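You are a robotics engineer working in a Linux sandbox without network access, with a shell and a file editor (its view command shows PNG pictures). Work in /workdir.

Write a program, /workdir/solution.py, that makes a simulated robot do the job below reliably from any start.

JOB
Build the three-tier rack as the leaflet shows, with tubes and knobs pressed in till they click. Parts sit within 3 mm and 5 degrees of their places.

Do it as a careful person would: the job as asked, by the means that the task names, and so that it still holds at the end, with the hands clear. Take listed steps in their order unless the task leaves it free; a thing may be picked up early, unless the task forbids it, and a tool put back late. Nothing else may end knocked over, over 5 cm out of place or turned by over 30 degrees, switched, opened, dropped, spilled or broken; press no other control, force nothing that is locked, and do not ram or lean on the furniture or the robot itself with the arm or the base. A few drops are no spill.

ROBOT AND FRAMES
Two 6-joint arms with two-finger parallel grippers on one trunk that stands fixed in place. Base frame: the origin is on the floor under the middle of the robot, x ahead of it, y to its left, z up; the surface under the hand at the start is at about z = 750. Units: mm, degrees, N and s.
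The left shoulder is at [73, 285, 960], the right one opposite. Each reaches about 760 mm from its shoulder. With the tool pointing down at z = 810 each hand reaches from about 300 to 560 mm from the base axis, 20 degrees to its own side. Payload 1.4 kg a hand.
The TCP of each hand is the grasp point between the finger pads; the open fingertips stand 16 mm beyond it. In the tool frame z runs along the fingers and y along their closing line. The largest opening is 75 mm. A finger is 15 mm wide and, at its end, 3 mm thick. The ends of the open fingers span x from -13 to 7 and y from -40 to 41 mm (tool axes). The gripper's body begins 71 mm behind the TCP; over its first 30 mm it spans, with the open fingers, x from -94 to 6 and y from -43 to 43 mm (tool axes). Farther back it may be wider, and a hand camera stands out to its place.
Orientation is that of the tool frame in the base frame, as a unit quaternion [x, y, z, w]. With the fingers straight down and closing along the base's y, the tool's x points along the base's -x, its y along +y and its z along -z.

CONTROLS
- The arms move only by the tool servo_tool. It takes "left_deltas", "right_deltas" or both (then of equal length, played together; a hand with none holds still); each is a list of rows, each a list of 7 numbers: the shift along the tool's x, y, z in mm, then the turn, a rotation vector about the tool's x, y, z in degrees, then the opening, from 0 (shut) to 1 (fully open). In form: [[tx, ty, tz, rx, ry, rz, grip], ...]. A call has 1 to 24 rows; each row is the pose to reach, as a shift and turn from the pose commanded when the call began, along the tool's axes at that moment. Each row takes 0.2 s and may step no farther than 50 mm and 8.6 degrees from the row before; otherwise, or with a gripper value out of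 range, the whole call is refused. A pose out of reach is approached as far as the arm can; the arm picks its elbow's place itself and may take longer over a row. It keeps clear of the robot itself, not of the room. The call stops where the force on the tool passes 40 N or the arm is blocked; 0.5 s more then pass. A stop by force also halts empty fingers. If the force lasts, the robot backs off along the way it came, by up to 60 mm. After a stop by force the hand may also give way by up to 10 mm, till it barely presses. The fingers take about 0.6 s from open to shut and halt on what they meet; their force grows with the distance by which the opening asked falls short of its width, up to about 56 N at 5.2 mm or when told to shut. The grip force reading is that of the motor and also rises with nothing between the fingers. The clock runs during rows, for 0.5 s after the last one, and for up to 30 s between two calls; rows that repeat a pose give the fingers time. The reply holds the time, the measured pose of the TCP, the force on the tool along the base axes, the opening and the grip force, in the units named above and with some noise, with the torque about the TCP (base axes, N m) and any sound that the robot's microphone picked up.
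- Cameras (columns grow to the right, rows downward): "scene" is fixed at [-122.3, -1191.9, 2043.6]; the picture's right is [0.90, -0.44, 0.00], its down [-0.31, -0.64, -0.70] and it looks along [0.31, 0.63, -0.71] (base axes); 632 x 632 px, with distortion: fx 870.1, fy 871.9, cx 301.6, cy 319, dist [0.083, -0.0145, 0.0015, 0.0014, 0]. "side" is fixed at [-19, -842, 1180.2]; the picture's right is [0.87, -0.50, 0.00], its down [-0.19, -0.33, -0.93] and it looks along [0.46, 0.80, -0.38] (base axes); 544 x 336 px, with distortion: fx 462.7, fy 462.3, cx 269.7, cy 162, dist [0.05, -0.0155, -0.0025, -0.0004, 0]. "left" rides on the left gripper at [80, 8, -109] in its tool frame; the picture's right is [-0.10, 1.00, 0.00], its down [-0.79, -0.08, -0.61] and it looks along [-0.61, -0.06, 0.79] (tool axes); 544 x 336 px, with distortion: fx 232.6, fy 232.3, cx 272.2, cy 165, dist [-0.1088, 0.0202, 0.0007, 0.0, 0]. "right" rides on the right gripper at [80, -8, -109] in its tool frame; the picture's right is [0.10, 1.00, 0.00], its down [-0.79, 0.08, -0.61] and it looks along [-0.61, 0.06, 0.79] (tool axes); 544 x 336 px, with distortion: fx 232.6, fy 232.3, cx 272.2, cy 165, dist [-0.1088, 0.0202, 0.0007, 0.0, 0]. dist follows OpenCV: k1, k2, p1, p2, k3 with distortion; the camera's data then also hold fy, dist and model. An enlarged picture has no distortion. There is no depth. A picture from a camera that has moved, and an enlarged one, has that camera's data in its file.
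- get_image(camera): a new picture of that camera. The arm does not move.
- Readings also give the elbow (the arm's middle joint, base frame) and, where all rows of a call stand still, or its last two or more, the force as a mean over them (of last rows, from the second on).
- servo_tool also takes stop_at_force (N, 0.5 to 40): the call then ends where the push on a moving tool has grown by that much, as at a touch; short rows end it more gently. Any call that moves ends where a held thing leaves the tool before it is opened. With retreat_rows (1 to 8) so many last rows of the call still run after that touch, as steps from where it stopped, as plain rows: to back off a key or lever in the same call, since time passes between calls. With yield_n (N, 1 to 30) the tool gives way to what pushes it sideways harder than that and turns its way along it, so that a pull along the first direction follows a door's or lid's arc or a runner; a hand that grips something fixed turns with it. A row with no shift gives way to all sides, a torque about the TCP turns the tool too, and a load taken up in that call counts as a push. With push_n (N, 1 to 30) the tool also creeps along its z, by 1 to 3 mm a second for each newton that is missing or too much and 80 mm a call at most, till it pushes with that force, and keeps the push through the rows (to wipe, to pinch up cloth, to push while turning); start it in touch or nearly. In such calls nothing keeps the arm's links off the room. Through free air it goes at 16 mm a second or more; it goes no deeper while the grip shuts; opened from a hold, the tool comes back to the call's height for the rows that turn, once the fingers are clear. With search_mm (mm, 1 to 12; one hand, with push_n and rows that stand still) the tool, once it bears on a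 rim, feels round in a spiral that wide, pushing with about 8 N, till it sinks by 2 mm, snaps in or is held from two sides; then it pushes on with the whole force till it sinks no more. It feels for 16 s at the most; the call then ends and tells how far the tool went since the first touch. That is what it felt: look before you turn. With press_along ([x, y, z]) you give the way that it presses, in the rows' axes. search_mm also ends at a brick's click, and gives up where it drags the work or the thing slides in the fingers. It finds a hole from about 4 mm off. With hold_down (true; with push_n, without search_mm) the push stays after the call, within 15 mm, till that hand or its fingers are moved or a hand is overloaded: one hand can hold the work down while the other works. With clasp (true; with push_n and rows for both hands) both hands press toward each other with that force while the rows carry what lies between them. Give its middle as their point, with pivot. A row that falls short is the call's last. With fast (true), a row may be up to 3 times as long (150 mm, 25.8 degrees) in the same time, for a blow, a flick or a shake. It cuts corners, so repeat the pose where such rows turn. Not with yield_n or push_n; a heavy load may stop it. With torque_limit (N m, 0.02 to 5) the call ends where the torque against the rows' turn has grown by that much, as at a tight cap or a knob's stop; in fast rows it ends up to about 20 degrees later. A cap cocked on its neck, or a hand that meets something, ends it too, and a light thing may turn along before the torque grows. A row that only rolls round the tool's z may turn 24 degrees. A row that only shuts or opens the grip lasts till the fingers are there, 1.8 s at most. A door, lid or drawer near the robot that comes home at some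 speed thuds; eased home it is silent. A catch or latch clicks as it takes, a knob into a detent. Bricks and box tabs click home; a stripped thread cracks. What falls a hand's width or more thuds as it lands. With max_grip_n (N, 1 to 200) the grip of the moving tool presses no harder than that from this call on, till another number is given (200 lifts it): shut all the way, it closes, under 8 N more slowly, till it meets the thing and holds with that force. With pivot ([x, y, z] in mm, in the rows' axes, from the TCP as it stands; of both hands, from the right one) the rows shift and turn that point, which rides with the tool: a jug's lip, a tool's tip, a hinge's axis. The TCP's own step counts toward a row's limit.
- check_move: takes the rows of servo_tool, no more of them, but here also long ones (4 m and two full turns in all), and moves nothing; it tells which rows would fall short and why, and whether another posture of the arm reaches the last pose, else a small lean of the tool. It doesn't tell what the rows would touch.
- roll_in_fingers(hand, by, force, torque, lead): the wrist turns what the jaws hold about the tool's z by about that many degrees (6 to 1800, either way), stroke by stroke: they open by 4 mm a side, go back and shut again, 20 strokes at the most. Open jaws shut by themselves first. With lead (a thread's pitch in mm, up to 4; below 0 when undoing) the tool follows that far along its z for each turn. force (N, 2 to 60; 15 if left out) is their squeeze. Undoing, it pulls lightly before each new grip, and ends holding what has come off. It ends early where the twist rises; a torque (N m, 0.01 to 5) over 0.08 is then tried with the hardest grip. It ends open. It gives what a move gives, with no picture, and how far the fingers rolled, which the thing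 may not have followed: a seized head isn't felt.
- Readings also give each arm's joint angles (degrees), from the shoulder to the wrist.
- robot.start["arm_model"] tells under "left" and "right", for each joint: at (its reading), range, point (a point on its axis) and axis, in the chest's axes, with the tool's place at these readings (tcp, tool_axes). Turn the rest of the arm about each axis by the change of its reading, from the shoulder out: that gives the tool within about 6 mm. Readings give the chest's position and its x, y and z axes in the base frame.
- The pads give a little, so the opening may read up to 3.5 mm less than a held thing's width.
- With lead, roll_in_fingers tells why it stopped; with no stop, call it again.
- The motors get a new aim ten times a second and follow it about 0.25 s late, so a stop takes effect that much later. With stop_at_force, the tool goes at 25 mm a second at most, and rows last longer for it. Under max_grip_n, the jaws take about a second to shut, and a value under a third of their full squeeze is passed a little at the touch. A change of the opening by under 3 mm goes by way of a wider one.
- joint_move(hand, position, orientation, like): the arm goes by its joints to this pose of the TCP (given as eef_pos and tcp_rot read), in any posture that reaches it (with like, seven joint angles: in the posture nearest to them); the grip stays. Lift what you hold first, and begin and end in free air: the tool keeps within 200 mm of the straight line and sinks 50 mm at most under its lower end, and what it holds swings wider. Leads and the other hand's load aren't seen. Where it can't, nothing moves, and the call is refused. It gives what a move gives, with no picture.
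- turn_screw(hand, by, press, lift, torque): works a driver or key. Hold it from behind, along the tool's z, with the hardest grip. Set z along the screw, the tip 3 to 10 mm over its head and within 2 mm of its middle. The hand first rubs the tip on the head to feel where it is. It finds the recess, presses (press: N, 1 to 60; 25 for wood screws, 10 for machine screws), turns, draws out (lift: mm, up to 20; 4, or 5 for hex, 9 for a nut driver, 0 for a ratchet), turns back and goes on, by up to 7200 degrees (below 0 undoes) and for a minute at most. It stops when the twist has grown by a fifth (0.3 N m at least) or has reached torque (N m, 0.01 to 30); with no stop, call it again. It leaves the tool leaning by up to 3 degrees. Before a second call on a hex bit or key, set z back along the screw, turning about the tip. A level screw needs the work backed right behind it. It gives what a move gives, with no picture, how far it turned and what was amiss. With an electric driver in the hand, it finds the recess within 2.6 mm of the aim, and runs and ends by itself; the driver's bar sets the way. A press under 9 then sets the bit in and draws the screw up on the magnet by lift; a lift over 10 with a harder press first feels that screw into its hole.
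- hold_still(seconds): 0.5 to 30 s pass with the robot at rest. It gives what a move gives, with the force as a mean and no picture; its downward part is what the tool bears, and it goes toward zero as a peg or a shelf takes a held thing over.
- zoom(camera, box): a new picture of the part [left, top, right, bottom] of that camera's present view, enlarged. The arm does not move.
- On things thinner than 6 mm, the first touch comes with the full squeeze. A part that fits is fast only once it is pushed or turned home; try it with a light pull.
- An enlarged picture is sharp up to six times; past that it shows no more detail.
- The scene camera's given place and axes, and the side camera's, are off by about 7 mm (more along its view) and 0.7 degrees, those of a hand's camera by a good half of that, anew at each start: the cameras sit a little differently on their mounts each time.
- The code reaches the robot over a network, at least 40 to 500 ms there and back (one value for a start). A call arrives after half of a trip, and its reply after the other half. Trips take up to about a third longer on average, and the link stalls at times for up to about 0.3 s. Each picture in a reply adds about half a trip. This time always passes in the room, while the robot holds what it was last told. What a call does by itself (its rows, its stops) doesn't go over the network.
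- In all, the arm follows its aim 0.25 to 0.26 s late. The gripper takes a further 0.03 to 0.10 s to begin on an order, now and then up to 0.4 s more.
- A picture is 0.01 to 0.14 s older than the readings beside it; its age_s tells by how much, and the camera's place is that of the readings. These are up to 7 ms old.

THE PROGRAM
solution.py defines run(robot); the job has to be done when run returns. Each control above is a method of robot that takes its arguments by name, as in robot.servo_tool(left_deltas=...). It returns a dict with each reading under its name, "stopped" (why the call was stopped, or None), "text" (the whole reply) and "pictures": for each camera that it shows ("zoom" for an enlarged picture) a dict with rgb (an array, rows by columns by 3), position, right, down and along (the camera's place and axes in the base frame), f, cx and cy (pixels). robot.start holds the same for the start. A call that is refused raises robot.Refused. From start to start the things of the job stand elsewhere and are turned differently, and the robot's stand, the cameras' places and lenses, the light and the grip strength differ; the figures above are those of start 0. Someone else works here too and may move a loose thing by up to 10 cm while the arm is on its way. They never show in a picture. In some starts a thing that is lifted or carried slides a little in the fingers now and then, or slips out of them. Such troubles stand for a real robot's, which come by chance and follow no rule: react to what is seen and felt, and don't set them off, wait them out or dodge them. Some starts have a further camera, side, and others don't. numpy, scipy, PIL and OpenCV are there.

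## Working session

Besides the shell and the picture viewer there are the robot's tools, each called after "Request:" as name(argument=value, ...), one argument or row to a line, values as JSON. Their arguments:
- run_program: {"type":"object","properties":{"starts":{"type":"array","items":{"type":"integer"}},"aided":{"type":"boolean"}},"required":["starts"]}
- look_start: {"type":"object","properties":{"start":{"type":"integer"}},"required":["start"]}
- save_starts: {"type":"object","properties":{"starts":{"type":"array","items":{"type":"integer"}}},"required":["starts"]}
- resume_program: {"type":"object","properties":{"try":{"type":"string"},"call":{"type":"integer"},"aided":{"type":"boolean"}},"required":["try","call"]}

Start 0 reads:
time_s: 0.0
left_eef_pos: [273.5, 8.2, 982.9]
left_tcp_rot: [0.003, 1.0, -0.001, 0.004]
left_force: [-0.1, 1.2, 0.1]
left_wrist_torque: [-0.01, 0.02, -0.01]
left_opening: 75.1
left_grasp_force: 0.2
left_joint angles: [48.7, 26.3, 0.0, 71.4, 82.0, 90.3, 48.4]
left_elbow: [153.2, 197.0, 1196.4]
right_eef_pos: [317.8, -303.6, 1012.6]
right_tcp_rot: [-0.006, 1.0, 0.002, 0.002]
right_force: [-0.1, -0.7, 0.3]
right_wrist_torque: [-0.01, -0.01, -0.01]
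right_opening: 75.1
right_grasp_force: 0.1
right_joint angles: [-0.7, 6.7, 0.0, 90.0, 83.1, 89.8, -1.4]
right_elbow: [112.2, -302.0, 1221.0]
chest position: [0.1, -0.0, 960.1]
chest axes: [[1.0, -0.0002, 0.0], [0.0002, 1.0, 0.0], [0.0, 0.0, 1.0]]
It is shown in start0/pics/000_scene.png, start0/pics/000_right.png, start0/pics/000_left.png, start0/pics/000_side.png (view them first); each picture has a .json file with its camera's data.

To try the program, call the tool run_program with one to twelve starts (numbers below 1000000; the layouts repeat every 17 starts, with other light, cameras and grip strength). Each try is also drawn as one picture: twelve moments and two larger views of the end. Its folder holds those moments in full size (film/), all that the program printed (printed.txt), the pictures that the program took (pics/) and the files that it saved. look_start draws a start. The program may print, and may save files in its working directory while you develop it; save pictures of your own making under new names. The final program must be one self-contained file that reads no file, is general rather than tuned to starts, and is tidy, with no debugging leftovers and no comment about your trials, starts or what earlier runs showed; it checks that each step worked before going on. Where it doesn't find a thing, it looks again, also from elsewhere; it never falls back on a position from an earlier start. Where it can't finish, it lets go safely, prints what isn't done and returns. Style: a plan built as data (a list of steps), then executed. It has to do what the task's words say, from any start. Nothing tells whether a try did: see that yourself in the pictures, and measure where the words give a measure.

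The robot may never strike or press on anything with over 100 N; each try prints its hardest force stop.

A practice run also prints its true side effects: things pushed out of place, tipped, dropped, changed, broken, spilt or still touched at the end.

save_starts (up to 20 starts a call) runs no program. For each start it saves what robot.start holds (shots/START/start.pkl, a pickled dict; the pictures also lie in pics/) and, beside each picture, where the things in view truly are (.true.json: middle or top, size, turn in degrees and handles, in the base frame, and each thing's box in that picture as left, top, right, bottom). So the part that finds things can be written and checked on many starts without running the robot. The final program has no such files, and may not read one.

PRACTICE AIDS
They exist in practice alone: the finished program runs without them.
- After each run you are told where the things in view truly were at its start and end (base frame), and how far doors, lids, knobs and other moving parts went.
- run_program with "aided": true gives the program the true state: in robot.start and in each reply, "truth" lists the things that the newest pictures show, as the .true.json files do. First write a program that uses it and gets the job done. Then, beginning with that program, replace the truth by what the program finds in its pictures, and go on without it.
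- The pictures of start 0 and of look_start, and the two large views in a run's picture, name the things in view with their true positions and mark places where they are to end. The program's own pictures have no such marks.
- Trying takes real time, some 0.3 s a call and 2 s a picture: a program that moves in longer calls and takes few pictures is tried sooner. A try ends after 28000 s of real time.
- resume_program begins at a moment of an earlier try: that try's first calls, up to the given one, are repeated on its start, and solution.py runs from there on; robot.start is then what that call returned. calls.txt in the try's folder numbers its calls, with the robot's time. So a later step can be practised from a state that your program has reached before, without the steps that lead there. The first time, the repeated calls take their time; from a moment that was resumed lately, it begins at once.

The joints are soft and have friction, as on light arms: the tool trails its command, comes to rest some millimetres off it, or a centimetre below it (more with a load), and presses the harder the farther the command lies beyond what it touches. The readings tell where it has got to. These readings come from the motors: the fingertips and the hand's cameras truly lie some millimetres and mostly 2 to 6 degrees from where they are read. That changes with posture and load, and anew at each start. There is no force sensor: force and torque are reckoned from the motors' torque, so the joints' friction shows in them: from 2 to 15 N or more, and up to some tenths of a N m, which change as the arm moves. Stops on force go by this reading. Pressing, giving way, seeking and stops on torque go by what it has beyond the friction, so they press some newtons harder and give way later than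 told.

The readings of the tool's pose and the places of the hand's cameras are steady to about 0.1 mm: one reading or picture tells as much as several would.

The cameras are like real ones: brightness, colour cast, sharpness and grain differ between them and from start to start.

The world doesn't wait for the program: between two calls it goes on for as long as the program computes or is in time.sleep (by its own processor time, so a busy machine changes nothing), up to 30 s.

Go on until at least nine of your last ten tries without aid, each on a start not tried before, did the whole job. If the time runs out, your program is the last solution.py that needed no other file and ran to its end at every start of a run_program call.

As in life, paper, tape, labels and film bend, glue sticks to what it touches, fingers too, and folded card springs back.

```bash
cd /workdir; ls -laR . | head -50; for f in start0/pics/*.json; do echo $f; cat $f; echo; done; nproc; free -g; python3 -V
```

```text
.:
total 16
drwxr-xr-x  4 agent agent 4096 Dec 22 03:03 .
drwxr-xr-x 22 root  root  4096 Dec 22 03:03 ..
drwxr-xr-x  2 agent agent 4096 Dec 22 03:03 pics
drwxr-xr-x  3 agent agent 4096 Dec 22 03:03 start0

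./pics:
total 8
drwxr-xr-x 2 agent agent 4096 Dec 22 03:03 .
drwxr-xr-x 4 agent agent 4096 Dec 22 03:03 ..

./start0:
total 12
drwxr-xr-x 3 agent agent 4096 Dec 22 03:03 .
drwxr-xr-x 4 agent agent 4096 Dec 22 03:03 ..
drwxr-xr-x 2 agent agent 4096 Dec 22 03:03 pics

./start0/pics:
total 1276
drwxr-xr-x 2 agent agent   4096 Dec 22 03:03 .
drwxr-xr-x 3 agent agent   4096 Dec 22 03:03 ..
-rw-r--r-- 1 agent agent    272 Jan  1  1970 000_left.json
-rw-r--r-- 1 agent agent 241339 Jan  1  1970 000_left.png
-rw-r--r-- 1 agent agent    269 Jan  1  1970 000_right.json
-rw-r--r-- 1 agent agent 243444 Jan  1  1970 000_right.png
-rw-r--r-- 1 agent agent    274 Jan  1  1970 000_scene.json
-rw-r--r-- 1 agent agent 533874 Jan  1  1970 000_scene.png
-rw-r--r-- 1 agent agent    274 Jan  1  1970 000_side.json
-rw-r--r-- 1 agent agent 256384 Jan  1  1970 000_side.png
start0/pics/000_left.json
{"position": [191.8, 15.9, 1091.7], "right": [0.1029, 0.9947, -0.0006], "down": [0.7815, -0.0804, 0.6187], "along": [0.6154, -0.0642, -0.7856], "f": 232.6, "cx": 272.2, "cy": 165.0, "fy": 232.3, "dist": [-0.1088, 0.0202, 0.0007, 0.0, 0], "model": "radial", "age_s": 0.026}
start0/pics/000_right.json
{"position": [236.7, -312.6, 1122.0], "right": [-0.1099, 0.994, 0.0033], "down": [0.7832, 0.0845, 0.616], "along": [0.612, 0.0702, -0.7878], "f": 232.6, "cx": 272.2, "cy": 165.0, "fy": 232.3, "dist": [-0.1088, 0.0202, 0.0007, 0.0, 0], "model": "radial", "age_s": 0.024}
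start0/pics/000_scene.json
{"position": [-122.3, -1191.9, 2043.6], "right": [0.9001, -0.4356, 0.0], "down": [-0.3101, -0.6407, -0.7024], "along": [0.306, 0.6322, -0.7118], "f": 870.1, "cx": 301.6, "cy": 319.0, "fy": 871.9, "dist": [0.083, -0.0145, 0.0015, 0.0014, 0], "model": "radial", "age_s": 0.06}
start0/pics/000_side.json
{"position": [-19.0, -842.0, 1180.2], "right": [0.8661, -0.4999, 0.0], "down": [-0.1882, -0.326, -0.9265], "along": [0.4631, 0.8024, -0.3764], "f": 462.7, "cx": 269.7, "cy": 162.0, "fy": 462.3, "dist": [0.05, -0.0155, -0.0025, -0.0004, 0], "model": "radial", "age_s": 0.071}
2
               total        used        free      shared  buff/cache   available
Mem:               3           0           3           0           0           3
Swap:              0           0           0
Python 3.13.15
```

View /workdir/start0/pics/000_scene.png

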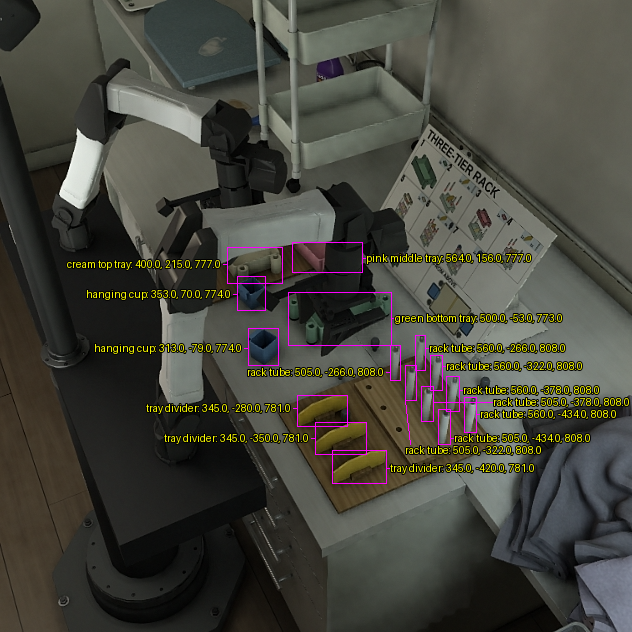

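View /workdir/start0/pics/000_right.png

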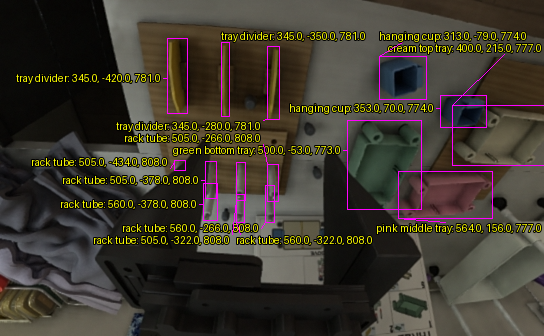

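View /workdir/start0/pics/000_left.png

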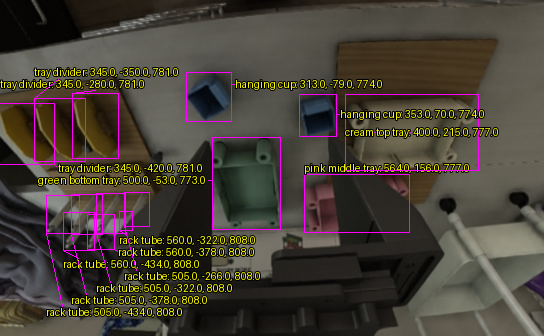

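View /workdir/start0/pics/000_side.png

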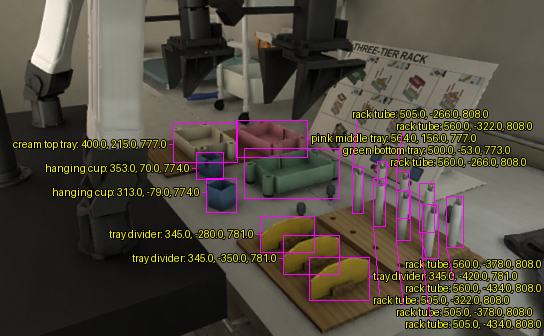

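Request:
save_starts(
  starts=[0,1,2,3,4,5,6,7,8,9,10,11,12,13,14,15,16],
)

```text
shots/0: start.pkl, pics/000_scene.true.json, pics/000_right.true.json, pics/000_left.true.json, pics/000_side.true.json
shots/1: start.pkl, pics/000_scene.true.json, pics/000_right.true.json, pics/000_left.true.json, pics/000_side.true.json
shots/2: start.pkl, pics/000_scene.true.json, pics/000_right.true.json, pics/000_left.true.json, pics/000_side.true.json
shots/3: start.pkl, pics/000_scene.true.json, pics/000_right.true.json, pics/000_left.true.json, pics/000_side.true.json
shots/4: start.pkl, pics/000_scene.true.json, pics/000_right.true.json, pics/000_left.true.json, pics/000_side.true.json
shots/5: start.pkl, pics/000_scene.true.json, pics/000_right.true.json, pics/000_left.true.json, pics/000_side.true.json
shots/6: start.pkl, pics/000_scene.true.json, pics/000_right.true.json, pics/000_left.true.json, pics/000_side.true.json
shots/7: start.pkl, pics/000_scene.true.json, pics/000_right.true.json, pics/000_left.true.json, pics/000_side.true.json
shots/8: start.pkl, pics/000_scene.true.json, pics/000_right.true.json, pics/000_left.true.json, pics/000_side.true.json
shots/9: start.pkl, pics/000_scene.true.json, pics/000_right.true.json, pics/000_left.true.json, pics/000_side.true.json
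shots/10: start.pkl, pics/000_scene.true.json, pics/000_right.true.json, pics/000_left.true.json, pics/000_side.true.json
shots/11: start.pkl, pics/000_scene.true.json, pics/000_right.true.json, pics/000_left.true.json, pics/000_side.true.json
shots/12: start.pkl, pics/000_scene.true.json, pics/000_right.true.json, pics/000_left.true.json, pics/000_side.true.json
shots/13: start.pkl, pics/000_scene.true.json, pics/000_right.true.json, pics/000_left.true.json, pics/000_side.true.json
shots/14: start.pkl, pics/000_scene.true.json, pics/000_right.true.json, pics/000_left.true.json, pics/000_side.true.json
shots/15: start.pkl, pics/000_scene.true.json, pics/000_right.true.json, pics/000_left.true.json, pics/000_side.true.json
shots/16: start.pkl, pics/000_scene.true.json, pics/000_right.true.json, pics/000_left.true.json, pics/000_side.true.json
```

Request:
look_start(
  start=1,
)

```text
time_s: 0.0
left_eef_pos: [307.7, 127.2, 982.1]
left_tcp_rot: [0.003, 1.0, -0.005, 0.001]
left_force: [-0.6, -0.2, 0.4]
left_wrist_torque: [0.03, 0.01, -0.03]
left_opening: 74.8
left_grasp_force: 0.1
left_joint angles: [30.4, 14.4, 0.0, 87.8, 77.4, 89.5, 30.1]
left_elbow: [132.9, 257.8, 1216.5]
right_eef_pos: [264.2, -461.8, 981.0]
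right_tcp_rot: [0.001, 1.0, -0.005, -0.001]
right_force: [0.6, -1.1, 0.4]
right_wrist_torque: [-0.02, -0.02, 0.0]
right_opening: 75.1
right_grasp_force: 0.1
right_joint angles: [-32.8, 5.0, 0.0, 99.1, 75.7, 90.5, -32.6]
right_elbow: [97.3, -324.0, 1223.9]
chest position: [0.1, 0.1, 960.1]
chest axes: [[1.0, 0.0, 0.0], [0.0, 1.0, 0.0], [0.0, 0.0, 1.0]]
pictures: runs/002_start1/pics/000_scene.png, runs/002_start1/pics/000_right.png, runs/002_start1/pics/000_left.png, runs/002_start1/pics/000_side.png
```

```bash
cd /workdir; ls -R shots/0 runs; cat shots/0/pics/000_scene.true.json; echo; python3 -c "
import pickle
d=pickle.load(open('shots/0/start.pkl','rb'))
for k,v in d.items():
    if k=='pictures':
        for c,p in v.items(): print(c,{a:(b if a!='rgb' else b.shape) for a,b in p.items()})
    else: print(k,':',v)
"; pip list 2>/dev/null; which gcc g++ cc
```

```text
runs:
002_start1

runs/002_start1:
pics

runs/002_start1/pics:
000_left.json
000_left.png
000_right.json
000_right.png
000_scene.json
000_scene.png
000_side.json
000_side.png

shots/0:
pics
start.pkl

shots/0/pics:
000_left.json
000_left.png
000_left.true.json
000_right.json
000_right.png
000_right.true.json
000_scene.json
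000_scene.png
000_scene.true.json
000_side.json
000_side.png
000_side.true.json
{"time_s": 0.0, "things": [{"name": "green bottom tray", "centre": [500.0, -53.0, 773.0], "size": [194.0, 110.0, 46.0], "yaw": -179.0, "tilt": 0, "foot_top_z": [750.0, 796.0], "box": [288, 292, 391, 345]}, {"name": "pink middle tray", "centre": [564.0, 156.0, 777.0], "size": [194.0, 110.0, 38.0], "yaw": -84.0, "tilt": 0, "foot_top_z": [758.0, 796.0], "box": [292, 242, 362, 272]}, {"name": "cream top tray", "centre": [400.0, 215.0, 777.0], "size": [194.0, 110.0, 38.0], "yaw": -90.0, "tilt": 0, "foot_top_z": [758.0, 796.0], "box": [227, 247, 282, 283]}, {"name": "hanging cup", "centre": [353.0, 70.0, 774.0], "size": [48.0, 46.0, 48.0], "yaw": -169.0, "tilt": 0, "foot_top_z": [750.0, 798.0], "box": [237, 276, 265, 310]}, {"name": "hanging cup", "centre": [313.0, -79.0, 774.0], "size": [48.0, 46.0, 48.0], "yaw": 114.0, "tilt": 0, "foot_top_z": [750.0, 798.0], "box": [248, 328, 278, 365]}, {"name": "tray divider", "centre": [345.0, -280.0, 781.0], "size": [4.0, 102.0, 46.0], "yaw": -90.0, "tilt": 0, "foot_top_z": [758.0, 804.0], "box": [297, 395, 347, 426]}, {"name": "tray divider", "centre": [345.0, -350.0, 781.0], "size": [4.0, 102.0, 46.0], "yaw": -90.0, "tilt": 0, "foot_top_z": [758.0, 804.0], "box": [315, 422, 366, 454]}, {"name": "tray divider", "centre": [345.0, -420.0, 781.0], "size": [4.0, 102.0, 46.0], "yaw": -90.0, "tilt": 0, "foot_top_z": [758.0, 804.0], "box": [332, 450, 386, 483]}, {"name": "rack tube", "centre": [560.0, -266.0, 808.0], "size": [14.0, 14.0, 101.0], "yaw": 90.0, "tilt": 0, "foot_top_z": [758.0, 859.0], "box": [415, 335, 425, 370]}, {"name": "rack tube", "centre": [560.0, -322.0, 808.0], "size": [14.0, 14.0, 101.0], "yaw": 90.0, "tilt": 0, "foot_top_z": [758.0, 859.0],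 "box": [430, 355, 442, 390]}, {"name": "rack tube", "centre": [560.0, -378.0, 808.0], "size": [14.0, 14.0, 101.0], "yaw": 90.0, "tilt": 0, "foot_top_z": [758.0, 859.0], "box": [446, 376, 459, 411]}, {"name": "rack tube", "centre": [560.0, -434.0, 808.0], "size": [14.0, 14.0, 101.0], "yaw": 90.0, "tilt": 0, "foot_top_z": [758.0, 859.0], "box": [464, 397, 476, 432]}, {"name": "rack tube", "centre": [505.0, -266.0, 808.0], "size": [14.0, 14.0, 101.0], "yaw": 90.0, "tilt": 0, "foot_top_z": [758.0, 859.0], "box": [390, 345, 400, 380]}, {"name": "rack tube", "centre": [505.0, -322.0, 808.0], "size": [14.0, 14.0, 101.0], "yaw": 90.0, "tilt": 0, "foot_top_z": [758.0, 859.0], "box": [405, 365, 416, 400]}, {"name": "rack tube", "centre": [505.0, -378.0, 808.0], "size": [14.0, 14.0, 101.0], "yaw": 90.0, "tilt": 0, "foot_top_z": [758.0, 859.0], "box": [421, 386, 433, 421]}, {"name": "rack tube", "centre": [505.0, -434.0, 808.0], "size": [14.0, 14.0, 101.0], "yaw": 90.0, "tilt": 0, "foot_top_z": [758.0, 859.0], "box": [438, 409, 450, 444]}]}
stopped : None
text : time_s: 0.0
left_eef_pos: [273.5, 8.2, 982.9]
left_tcp_rot: [0.003, 1.0, -0.001, 0.004]
left_force: [-0.1, 1.2, 0.1]
left_wrist_torque: [-0.01, 0.02, -0.01]
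left_opening: 75.1
left_grasp_force: 0.2
left_joint angles: [48.7, 26.3, 0.0, 71.4, 82.0, 90.3, 48.4]
left_elbow: [153.2, 197.0, 1196.4]
right_eef_pos: [317.8, -303.6, 1012.6]
right_tcp_rot: [-0.006, 1.0, 0.002, 0.002]
right_force: [-0.1, -0.7, 0.3]
right_wrist_torque: [-0.01, -0.01, -0.01]
right_opening: 75.1
right_grasp_force: 0.1
right_joint angles: [-0.7, 6.7, 0.0, 90.0, 83.1, 89.8, -1.4]
right_elbow: [112.2, -302.0, 1221.0]
chest position: [0.1, -0.0, 960.1]
chest axes: [[1.0, -0.0002, 0.0], [0.0002, 1.0, 0.0], [0.0, 0.0, 1.0]]
time_s : 0.0
left_eef_pos : [273.5, 8.2, 982.9]
left_tcp_rot : [0.003, 1.0, -0.001, 0.004]
left_force : [-0.1, 1.2, 0.1]
left_wrist_torque : [-0.01, 0.02, -0.01]
left_opening : 75.1
left_grasp_force : 0.2
left_joint angles : [48.7, 26.3, 0.0, 71.4, 82.0, 90.3, 48.4]
left_elbow : [153.2, 197.0, 1196.4]
right_eef_pos : [317.8, -303.6, 1012.6]
right_tcp_rot : [-0.006, 1.0, 0.002, 0.002]
right_force : [-0.1, -0.7, 0.3]
right_wrist_torque : [-0.01, -0.01, -0.01]
right_opening : 75.1
right_grasp_force : 0.1
right_joint angles : [-0.7, 6.7, 0.0, 90.0, 83.1, 89.8, -1.4]
right_elbow : [112.2, -302.0, 1221.0]
chest position : [0.1, -0.0, 960.1]
chest axes : [[1.0, -0.0002, 0.0], [0.0002, 1.0, 0.0], [0.0, 0.0, 1.0]]
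scene {'position': array([ -122.3, -1191.9,  2043.6]), 'right': array([ 0.9001, -0.4356,  0.    ]), 'down': array([-0.3101, -0.6407, -0.7024]), 'along': array([ 0.306 ,  0.6322, -0.7118]), 'f': 870.1, 'cx': 301.6, 'cy': 319.0, 'fy': 871.9, 'dist': array([ 0.083 , -0.0145,  0.0015,  0.0014,  0.    ]), 'model': 'radial', 'age_s': 0.06, 'rgb': (632, 632, 3)}
right {'position': array([ 236.7, -312.6, 1122. ]), 'right': array([-0.1099,  0.994 ,  0.0033]), 'down': array([0.7832, 0.0845, 0.616 ]), 'along': array([ 0.612 ,  0.0702, -0.7878]), 'f': 232.6, 'cx': 272.2, 'cy': 165.0, 'fy': 232.3, 'dist': array([-0.1088,  0.0202,  0.0007,  0.    ,  0.    ]), 'model': 'radial', 'age_s': 0.024, 'rgb': (336, 544, 3)}
left {'position': array([ 191.8,   15.9, 1091.7]), 'right': array([ 1.029e-01,  9.947e-01, -6.000e-04]), 'down': array([ 0.7815, -0.0804,  0.6187]), 'along': array([ 0.6154, -0.0642, -0.7856]), 'f': 232.6, 'cx': 272.2, 'cy': 165.0, 'fy': 232.3, 'dist': array([-0.1088,  0.0202,  0.0007,  0.    ,  0.    ]), 'model': 'radial', 'age_s': 0.026, 'rgb': (336, 544, 3)}
side {'position': array([ -19. , -842. , 1180.2]), 'right': array([ 0.8661, -0.4999,  0.    ]), 'down': array([-0.1882, -0.326 , -0.9265]), 'along': array([ 0.4631,  0.8024, -0.3764]), 'f': 462.7, 'cx': 269.7, 'cy': 162.0, 'fy': 462.3, 'dist': array([ 0.05  , -0.0155, -0.0025, -0.0004,  0.    ]), 'model': 'radial', 'age_s': 0.071, 'rgb': (336, 544, 3)}
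arm_model : {'left': {'at': [48.7, 26.31, 0.0, 71.36, 81.99, 90.28, 48.43], 'range': [[-148.0, 173.0], [-88.0, 118.0], [0.0, 0.0], [2.0, 175.0], [-88.0, 88.0], [2.0, 178.0], [-118.0, 118.0]], 'point': [[60.0, 300.0, -40.9], [73.2, 285.0, 0.0], [73.2, 285.0, 0.0], [150.4, 197.0, 236.6], [315.9, 8.6, 263.4], [342.3, -21.4, 189.6], [316.5, 8.2, 154.1]], 'axis': [[0.0, 0.0, -1.0], [0.7513, 0.6599, 0.0], [0.0, 0.0, 0.0], [0.7513, 0.6599, 0.0], [0.7513, 0.6599, 0.0], [0.6599, -0.7513, 0.0059], [-0.0075, 0.0013, 1.0]], 'slides': [False, False, False, False, False, False, False], 'tcp': [273.5, 8.3, 22.8], 'tool_axes': [[-1.0, 0.0047, -0.0075], [0.0047, 1.0, -0.0013], [0.0075, -0.0013, -1.0]]}, 'right': {'at': [-0.67, 6.7, 0.0, 90.02, 83.09, 89.77, -1.42], 'range': [[-148.0, 173.0], [-88.0, 118.0], [0.0, 0.0], [2.0, 175.0], [-88.0, 88.0], [2.0, 178.0], [-118.0, 118.0]], 'point': [[60.0, -300.0, -40.9], [80.0, -300.2, 0.0], [80.0, -300.2, 0.0], [110.8, -300.6, 262.2], [361.1, -303.5, 293.1], [400.9, -304.0, 219.3], [361.5, -303.4, 183.8]], 'axis': [[0.0, 0.0, 1.0], [0.0117, 0.9999, 0.0], [0.0, 0.0, 0.0], [0.0117, 0.9999, 0.0], [0.0117, 0.9999, 0.0], [-0.9999, 0.0117, -0.0035], [0.0035, 0.0039, -1.0]], 'slides': [False, False, False, False, False, False, False], 'tcp': [317.9, -303.5, 52.7], 'tool_axes': [[-0.9999, -0.0131, -0.0036], [-0.0131, 0.9999, 0.0039], [0.0035, 0.0039, -1.0]]}}which: no gcc in (/usr/local/sbin:/usr/local/bin:/usr/sbin:/usr/bin:/sbin:/bin)
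which: no g++ in (/usr/local/sbin:/usr/local/bin:/usr/sbin:/usr/bin:/sbin:/bin)
which: no cc in (/usr/local/sbin:/usr/local/bin:/usr/sbin:/usr/bin:/sbin:/bin)
```

View /workdir/runs/002_start1/pics/000_scene.png

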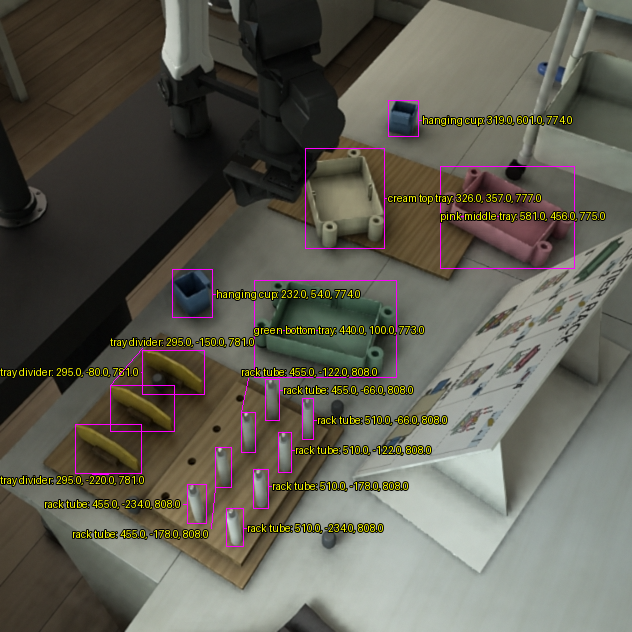

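```bash
cd /workdir; python3 -c "
import pickle,json,glob,numpy as np
for s in range(17):
    d=pickle.load(open(f'shots/{s}/start.pkl','rb'))
    print('== start',s, list(d['pictures']), 'L',d['left_eef_pos'],'R',d['right_eef_pos'], 'chest', d['chest position'])
    for c in ('scene','side'):
        if c in d['pictures']:
            p=d['pictures'][c]; print('   ',c,p['position'],p['along'],p['f'],p['rgb'].shape)
    p=d['pictures']['left']; print('    left', p['f'],p['rgb'].shape,p.get('dist'))
    seen={}
    for f in glob.glob(f'shots/{s}/pics/*.true.json'):
        for t in json.load(open(f))['things']:
            seen[(t['name'],tuple(t['centre']))]=t
    for k in sorted(seen):
        t=seen[k]
        print('      ',t['name'],t['centre'],t['size'],t['yaw'],t['tilt'],t['foot_top_z'],{a:b for a,b in t.items() if a not in('name','centre','size','yaw','tilt','foot_top_z','box')})
" > /tmp/all.txt; grep -v -e 'rack tube' -e divider /tmp/all.txt; python3 -c "
import numpy,scipy,cv2,PIL;print(numpy.__version__,scipy.__version__,cv2.__version__,PIL.__version__)"; python3 -c "
import pkgutil; print([m.name for m in pkgutil.iter_modules() if 'site-packages' in str(m.module_finder)])"
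```

```text
== start 0 ['scene', 'right', 'left', 'side'] L [273.5, 8.2, 982.9] R [317.8, -303.6, 1012.6] chest [0.1, -0.0, 960.1]
    scene [ -122.3 -1191.9  2043.6] [ 0.306   0.6322 -0.7118] 870.1 (632, 632, 3)
    side [ -19.  -842.  1180.2] [ 0.4631  0.8024 -0.3764] 462.7 (336, 544, 3)
    left 232.6 (336, 544, 3) [-0.1088  0.0202  0.0007  0.      0.    ]
       cream top tray [400.0, 215.0, 777.0] [194.0, 110.0, 38.0] -90.0 0 [758.0, 796.0] {}
       green bottom tray [500.0, -53.0, 773.0] [194.0, 110.0, 46.0] -179.0 0 [750.0, 796.0] {}
       hanging cup [313.0, -79.0, 774.0] [48.0, 46.0, 48.0] 114.0 0 [750.0, 798.0] {}
       hanging cup [353.0, 70.0, 774.0] [48.0, 46.0, 48.0] -169.0 0 [750.0, 798.0] {}
       pink middle tray [564.0, 156.0, 777.0] [194.0, 110.0, 38.0] -84.0 0 [758.0, 796.0] {}
== start 1 ['scene', 'right', 'left', 'side'] L [307.7, 127.2, 982.1] R [264.2, -461.8, 981.0] chest [0.1, 0.1, 960.1]
    scene [ 760.5 -480.2 1665. ] [-0.3164  0.5159 -0.7961] 735.7 (632, 632, 3)
    side [ 262.8 1063.  1171.7] [ 0.072  -0.9246 -0.374 ] 394.5 (336, 544, 3)
    left 232.6 (336, 544, 3) [-0.1088  0.0202  0.0007  0.      0.    ]
       cream top tray [326.0, 357.0, 777.0] [194.0, 110.0, 38.0] -49.0 0 [758.0, 796.0] {}
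       green bottom tray [440.0, 100.0, 773.0] [194.0, 110.0, 46.0] 14.0 0 [750.0, 796.0] {}
       hanging cup [232.0, 54.0, 774.0] [48.0, 46.0, 48.0] 67.0 0 [750.0, 798.0] {}
       hanging cup [319.0, 601.0, 774.0] [48.0, 46.0, 48.0] -78.0 0 [750.0, 798.0] {}
       pink middle tray [581.0, 456.0, 775.0] [194.0, 110.0, 38.0] 174.0 4 [750.0, 800.0] {}
== start 2 ['scene', 'right', 'left', 'side'] L [294.5, 262.1, 981.1] R [297.8, -399.9, 978.3] chest [-0.0, -0.2, 959.8]
    scene [ 742.1 -566.3 1621. ] [-0.3072  0.6403 -0.704 ] 706.8 (632, 632, 3)
    side [-260.7 1265.7 1203.9] [ 0.5481 -0.7974 -0.2526] 462.7 (336, 544, 3)
    left 232.6 (336, 544, 3) [-0.1088  0.0202  0.0007  0.      0.    ]
       cream top tray [400.0, 415.0, 777.0] [194.0, 110.0, 38.0] -90.0 0 [758.0, 796.0] {}
       green bottom tray [492.0, 184.0, 773.0] [194.0, 110.0, 46.0] -14.0 0 [750.0, 796.0] {}
       hanging cup [281.0, 546.0, 779.0] [48.0, 46.0, 48.0] 2.0 13 [750.0, 808.0] {}
       hanging cup [296.0, 278.0, 779.0] [48.0, 46.0, 48.0] 107.0 10 [750.0, 807.0] {}
       pink middle tray [625.0, 447.0, 775.0] [194.0, 110.0, 38.0] -176.0 4 [750.0, 801.0] {}
== start 3 ['scene', 'right', 'left', 'side'] L [271.0, 40.8, 982.2] R [216.7, -505.7, 1016.2] chest [-0.2, 0.1, 960.0]
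    scene [ 266.  -641.3 1659.1] [ 0.1354  0.5275 -0.8387] 786.2 (632, 632, 3)
    side [ 167.9 -945.9 1152.7] [ 0.285   0.9051 -0.3154] 462.7 (336, 544, 3)
    left 232.6 (336, 544, 3) [-0.1088  0.0202  0.0007  0.      0.    ]
       cream top tray [406.0, 235.0, 777.0] [194.0, 110.0, 38.0] -94.0 0 [758.0, 796.0] {}
       green bottom tray [400.0, -97.0, 773.0] [194.0, 110.0, 46.0] -80.0 0 [750.0, 796.0] {}
       hanging cup [306.0, 216.0, 782.0] [48.0, 46.0, 48.0] -6.0 0 [758.0, 806.0] {}
       hanging cup [464.0, 61.0, 774.0] [48.0, 46.0, 48.0] 147.0 0 [750.0, 798.0] {}
       pink middle tray [546.0, 224.0, 777.0] [194.0, 110.0, 38.0] -94.0 0 [758.0, 796.0] {}
== start 4 ['scene', 'right', 'left', 'side'] L [272.0, 30.6, 981.2] R [302.4, -252.7, 1030.3] chest [0.0, 0.2, 960.0]
    scene [ 287.7 -770.2 1459.7] [ 0.1711  0.7013 -0.692 ] 854.5 (632, 632, 3)
    side [  26.7  799.9 1161.2] [ 0.3795 -0.8687 -0.3182] 462.7 (336, 544, 3)
    left 232.6 (336, 544, 3) [-0.1088  0.0202  0.0007  0.      0.    ]
       cream top tray [400.0, 265.0, 777.0] [194.0, 110.0, 38.0] -90.0 0 [758.0, 796.0] {}
       green bottom tray [504.0, -7.0, 773.0] [194.0, 110.0, 46.0] -71.0 0 [750.0, 796.0] {}
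       hanging cup [248.0, 165.0, 780.0] [48.0, 46.0, 48.0] 61.0 12 [750.0, 810.0] {}
       hanging cup [356.0, 41.0, 774.0] [48.0, 46.0, 48.0] 42.0 0 [750.0, 798.0] {}
       pink middle tray [590.0, 317.0, 777.0] [194.0, 110.0, 38.0] -6.0 0 [758.0, 796.0] {}
== start 5 ['scene', 'right', 'left', 'side'] L [260.1, 84.2, 1011.7] R [289.0, -166.8, 981.7] chest [-0.0, -0.1, 960.0]
    scene [ -98.  -753.3 1802.4] [ 0.3863  0.5597 -0.7332] 870.1 (632, 632, 3)
    side [ 133.   944.8 1132. ] [ 0.2028 -0.9309 -0.3039] 443.6 (336, 544, 3)
    left 232.6 (336, 544, 3) [-0.1088  0.0202  0.0007  0.      0.    ]
       cream top tray [404.0, 356.0, 777.0] [194.0, 110.0, 38.0] -101.0 0 [758.0, 796.0] {}
       green bottom tray [371.0, 50.0, 773.0] [194.0, 110.0, 46.0] 139.0 0 [750.0, 796.0] {}
       hanging cup [253.0, 295.0, 782.0] [48.0, 46.0, 48.0] -26.0 0 [758.0, 806.0] {}
       hanging cup [288.0, 453.0, 782.0] [48.0, 46.0, 48.0] 102.0 0 [758.0, 806.0] {}
       pink middle tray [541.0, 328.0, 777.0] [194.0, 110.0, 38.0] -101.0 0 [758.0, 796.0] {}
== start 6 ['scene', 'right', 'left', 'side'] L [303.9, 142.9, 981.1] R [262.3, -467.1, 979.6] chest [-0.1, 0.0, 959.9]
    scene [ 658.6 -553.9 1674.6] [-0.1921  0.5282 -0.8271] 809.8 (632, 632, 3)
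    side [ 141.6  874.9 1252.2] [ 0.3442 -0.8187 -0.4597] 396.5 (336, 544, 3)
    left 232.6 (336, 544, 3) [-0.1088  0.0202  0.0007  0.      0.    ]
       cream top tray [337.0, 318.0, 777.0] [194.0, 110.0, 38.0] -19.0 0 [758.0, 796.0] {}
       green bottom tray [483.0, 63.0, 773.0] [194.0, 110.0, 46.0] 139.0 0 [750.0, 796.0] {}
       hanging cup [392.0, 479.0, 782.0] [48.0, 46.0, 48.0] -1.0 0 [758.0, 806.0] {}
       hanging cup [516.0, 218.0, 774.0] [48.0, 46.0, 48.0] 131.0 0 [750.0, 798.0] {}
       pink middle tray [547.0, 381.0, 777.0] [194.0, 110.0, 38.0] -93.0 0 [758.0, 796.0] {}
== start 7 ['scene', 'right', 'left', 'side'] L [266.6, 66.0, 981.8] R [217.4, -511.2, 980.7] chest [-0.1, 0.2, 960.0]
    scene [ 599.3 -672.4 1605. ] [-0.2046  0.5353 -0.8195] 748.7 (632, 632, 3)
    side [ 177.3 -968.9 1089.9] [ 0.3141  0.9195 -0.2363] 462.7 (336, 544, 3)
    left 232.6 (336, 544, 3) [-0.1088  0.0202  0.0007  0.      0.    ]
       cream top tray [332.0, 232.0, 777.0] [194.0, 110.0, 38.0] 137.0 0 [758.0, 796.0] {}
       green bottom tray [523.0, -22.0, 773.0] [194.0, 110.0, 46.0] -114.0 0 [750.0, 796.0] {}
       hanging cup [276.0, 7.0, 774.0] [48.0, 46.0, 48.0] 129.0 0 [750.0, 798.0] {}
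       hanging cup [328.0, -127.0, 774.0] [48.0, 46.0, 48.0] -57.0 0 [750.0, 798.0] {}
       pink middle tray [534.0, 240.0, 777.0] [194.0, 110.0, 38.0] -91.0 0 [758.0, 796.0] {}
== start 8 ['scene', 'right', 'left', 'side'] L [261.9, 80.9, 981.6] R [252.1, -482.1, 980.7] chest [-0.0, -0.0, 959.9]
    scene [ 846.7 -483.1 1562.9] [-0.4386  0.4758 -0.7624] 683.8 (632, 632, 3)
    side [  98.3  794.7 1195.1] [ 0.3036 -0.8658 -0.3977] 409.3 (336, 544, 3)
    left 232.6 (336, 544, 3) [-0.1088  0.0202  0.0007  0.      0.    ]
       cream top tray [368.0, 296.0, 777.0] [194.0, 110.0, 38.0] -93.0 0 [758.0, 796.0] {}
       green bottom tray [445.0, 33.0, 773.0] [194.0, 110.0, 46.0] 0.0 0 [750.0, 796.0] {}
       hanging cup [235.0, 164.0, 778.0] [48.0, 46.0, 48.0] -78.0 16 [748.0, 807.0] {}
       hanging cup [292.0, 93.0, 774.0] [48.0, 46.0, 48.0] 82.0 0 [750.0, 798.0] {}
       pink middle tray [508.0, 288.0, 777.0] [194.0, 110.0, 38.0] -93.0 0 [758.0, 796.0] {}
== start 9 ['scene', 'right', 'left', 'side'] L [272.6, 25.8, 982.8] R [303.1, -250.2, 1007.1] chest [0.1, -0.1, 959.9]
    scene [ 387.4  721.2 1514.6] [ 0.0899 -0.6825 -0.7253] 613.8 (632, 632, 3)
    side [ -20.2 -789.2 1191.3] [ 0.4437  0.8046 -0.3946] 462.7 (336, 544, 3)
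    left 232.6 (336, 544, 3) [-0.1088  0.0202  0.0007  0.      0.    ]
       cream top tray [338.0, 331.0, 777.0] [194.0, 110.0, 38.0] 24.0 0 [758.0, 796.0] {}
       green bottom tray [533.0, 10.0, 773.0] [194.0, 110.0, 46.0] 125.0 0 [750.0, 796.0] {}
       hanging cup [277.0, -13.0, 774.0] [48.0, 46.0, 48.0] -174.0 0 [750.0, 798.0] {}
       hanging cup [374.0, 2.0, 774.0] [48.0, 46.0, 48.0] -24.0 0 [750.0, 798.0] {}
       pink middle tray [540.0, 265.0, 777.0] [194.0, 110.0, 38.0] -90.0 0 [758.0, 796.0] {}
== start 10 ['scene', 'right', 'left', 'side'] L [317.4, 99.5, 982.5] R [324.4, -223.2, 981.7] chest [0.1, -0.0, 959.9]
    scene [ 236.1 -670.  1473. ] [ 0.1819  0.6711 -0.7187] 772.4 (632, 632, 3)
    side [ -84.4 1108.5 1341.2] [ 0.3435 -0.8379 -0.4242] 462.7 (336, 544, 3)
    left 232.6 (336, 544, 3) [-0.1088  0.0202  0.0007  0.      0.    ]
       cream top tray [399.0, 294.0, 777.0] [194.0, 110.0, 38.0] -92.0 0 [758.0, 796.0] {}
       green bottom tray [407.0, 21.0, 773.0] [194.0, 110.0, 46.0] 80.0 0 [750.0, 796.0] {}
       hanging cup [239.0, 380.0, 777.0] [48.0, 46.0, 48.0] 171.0 15 [748.0, 807.0] {}
       hanging cup [269.0, 127.0, 774.0] [48.0, 46.0, 48.0] -74.0 0 [750.0, 798.0] {}
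       pink middle tray [535.0, 309.0, 777.0] [194.0, 110.0, 38.0] -99.0 0 [758.0, 796.0] {}
== start 11 ['scene', 'right', 'left', 'side'] L [261.9, 82.4, 1005.2] R [239.6, -490.4, 980.5] chest [-0.0, -0.0, 960.2]
    scene [ 494.4 -574.6 1705.3] [-0.1084  0.4648 -0.8788] 698.8 (632, 632, 3)
    side [ 104.2  886.4 1180.3] [ 0.2367 -0.9045 -0.3546] 437.1 (336, 544, 3)
    left 232.6 (336, 544, 3) [-0.1088  0.0202  0.0007  0.      0.    ]
       cream top tray [390.0, 257.0, 777.0] [194.0, 110.0, 38.0] -91.0 0 [758.0, 796.0] {}
       green bottom tray [419.0, -27.0, 773.0] [194.0, 110.0, 46.0] -139.0 0 [750.0, 796.0] {}
       hanging cup [260.0, 57.0, 774.0] [48.0, 46.0, 48.0] -105.0 0 [750.0, 798.0] {}
       hanging cup [397.0, 420.0, 774.0] [48.0, 46.0, 48.0] -174.0 0 [750.0, 798.0] {}
       pink middle tray [530.0, 255.0, 777.0] [194.0, 110.0, 38.0] -91.0 0 [758.0, 796.0] {}
== start 12 ['scene', 'right', 'left', 'side'] L [322.3, 228.7, 981.7] R [283.0, -438.8, 979.7] chest [-0.1, 0.1, 960.3]
    scene [ 736.5 -588.  1539.7] [-0.3345  0.6518 -0.6806] 839.8 (632, 632, 3)
    side [  17.8  899.1 1139.1] [ 0.3864 -0.8598 -0.3337] 412.1 (336, 544, 3)
    left 232.6 (336, 544, 3) [-0.1088  0.0202  0.0007  0.      0.    ]
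       cream top tray [353.0, 415.0, 777.0] [194.0, 110.0, 38.0] -92.0 0 [758.0, 796.0] {}
       green bottom tray [305.0, 123.0, 773.0] [194.0, 110.0, 46.0] -49.0 0 [750.0, 796.0] {}
       hanging cup [205.0, 453.0, 780.0] [48.0, 46.0, 48.0] -141.0 15 [749.0, 812.0] {}
       hanging cup [470.0, 224.0, 774.0] [48.0, 46.0, 48.0] -57.0 0 [750.0, 798.0] {}
       pink middle tray [493.0, 409.0, 777.0] [194.0, 110.0, 38.0] -92.0 0 [758.0, 796.0] {}
== start 13 ['scene', 'right', 'left', 'side'] L [272.1, 33.4, 983.0] R [321.8, -227.2, 981.7] chest [0.1, -0.1, 959.9]
    scene [ 234.3  847.3 1386.7] [ 0.2404 -0.7808 -0.5766] 710.6 (632, 632, 3)
    side [  64.8 -821.1 1186.9] [ 0.4805  0.8043 -0.3496] 462.7 (336, 544, 3)
    left 232.6 (336, 544, 3) [-0.1088  0.0202  0.0007  0.      0.    ]
       cream top tray [394.0, 344.0, 777.0] [194.0, 110.0, 38.0] -92.0 0 [758.0, 796.0] {}
       green bottom tray [354.0, -37.0, 773.0] [194.0, 110.0, 46.0] -178.0 0 [750.0, 796.0] {}
       hanging cup [278.0, 79.0, 774.0] [48.0, 46.0, 48.0] -92.0 0 [750.0, 798.0] {}
       hanging cup [545.0, -5.0, 774.0] [48.0, 46.0, 48.0] 34.0 0 [750.0, 798.0] {}
       pink middle tray [534.0, 339.0, 777.0] [194.0, 110.0, 38.0] -92.0 0 [758.0, 796.0] {}
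== start 14 ['scene', 'right', 'left', 'side'] L [319.2, 104.3, 981.7] R [260.3, -469.6, 980.4] chest [0.1, -0.1, 960.1]
    scene [ 661.9 -651.6 1526.8] [-0.2729  0.6516 -0.7078] 756.4 (632, 632, 3)
    side [ -42.1  851.5 1190.7] [ 0.4423 -0.8138 -0.377 ] 418.3 (336, 544, 3)
    left 232.6 (336, 544, 3) [-0.1088  0.0202  0.0007  0.      0.    ]
       cream top tray [348.0, 399.0, 777.0] [194.0, 110.0, 38.0] 87.0 0 [758.0, 796.0] {}
       green bottom tray [482.0, 51.0, 773.0] [194.0, 110.0, 46.0] 179.0 0 [750.0, 796.0] {}
       hanging cup [282.0, 180.0, 779.0] [48.0, 46.0, 48.0] -53.0 11 [749.0, 808.0] {}
       hanging cup [318.0, -9.0, 774.0] [48.0, 46.0, 48.0] -82.0 0 [750.0, 798.0] {}
       pink middle tray [536.0, 381.0, 777.0] [194.0, 110.0, 38.0] 176.0 0 [758.0, 796.0] {}
== start 15 ['scene', 'right', 'left', 'side'] L [308.4, 127.1, 982.3] R [250.4, -474.6, 1027.3] chest [-0.1, 0.1, 960.0]
    scene [ 296.1 -547.3 1706.8] [ 0.0521  0.5375 -0.8417] 718.6 (632, 632, 3)
    side [  79.1 1202.2 1257.9] [ 0.2419 -0.9184 -0.3129] 462.7 (336, 544, 3)
    left 232.6 (336, 544, 3) [-0.1088  0.0202  0.0007  0.      0.    ]
       cream top tray [403.0, 344.0, 777.0] [194.0, 110.0, 38.0] -95.0 0 [758.0, 796.0] {}
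       green bottom tray [473.0, 55.0, 773.0] [194.0, 110.0, 46.0] -180.0 0 [750.0, 796.0] {}
       hanging cup [270.0, 257.0, 782.0] [48.0, 46.0, 48.0] 63.0 0 [758.0, 806.0] {}
       hanging cup [285.0, 149.0, 774.0] [48.0, 46.0, 48.0] 124.0 0 [750.0, 798.0] {}
       pink middle tray [580.0, 373.0, 777.0] [194.0, 110.0, 38.0] -173.0 0 [758.0, 796.0] {}
== start 16 ['scene', 'right', 'left', 'side'] L [260.4, 79.9, 982.0] R [247.6, -482.8, 1000.4] chest [0.2, 0.0, 960.0]
    scene [ 725.7 -665.5 1533.1] [-0.2899  0.6338 -0.7171] 728.9 (632, 632, 3)
    side [  69.9  836.7 1164.5] [ 0.3529 -0.8651 -0.3566] 417.1 (336, 544, 3)
    left 232.6 (336, 544, 3) [-0.1088  0.0202  0.0007  0.      0.    ]
       cream top tray [402.0, 321.0, 777.0] [194.0, 110.0, 38.0] -89.0 0 [758.0, 796.0] {}
       green bottom tray [392.0, 27.0, 773.0] [194.0, 110.0, 46.0] -100.0 0 [750.0, 796.0] {}
       hanging cup [269.0, 395.0, 782.0] [48.0, 46.0, 48.0] -169.0 0 [758.0, 806.0] {}
       hanging cup [273.0, 155.0, 774.0] [48.0, 46.0, 48.0] -120.0 0 [750.0, 798.0] {}
       pink middle tray [616.0, 358.0, 776.0] [194.0, 110.0, 38.0] -13.0 4 [750.0, 802.0] {}
2.3.5 1.16.1 4.12.0 12.3.0
['OpenGL', 'PIL', 'absl', 'etils', 'fsspec', 'glfw', 'importlib_resources', 'mujoco', 'numpy', 'scipy', 'typing_extensions', 'zipp']
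```

```bash
cd /workdir; mkdir -p v; python3 -c "
import pickle,cv2,numpy as np
for part,ss in enumerate([range(2,8),range(8,14),range(14,17)]):
    ims=[]
    for s in ss:
        d=pickle.load(open(f'shots/{s}/start.pkl','rb'))
        im=d['pictures']['scene']['rgb'][:,:,::-1].copy()
        im=cv2.resize(im,(632,632))
        cv2.putText(im,str(s),(10,30),0,1,(0,255,255),2)
        ims.append(im)
    while len(ims)%3: ims.append(ims[0]*0)
    cv2.imwrite(f'v/scenes{part}.png',np.vstack([np.hstack(ims[i:i+3]) for i in range(0,len(ims),3)]))
"
```

```text
(no output)
```

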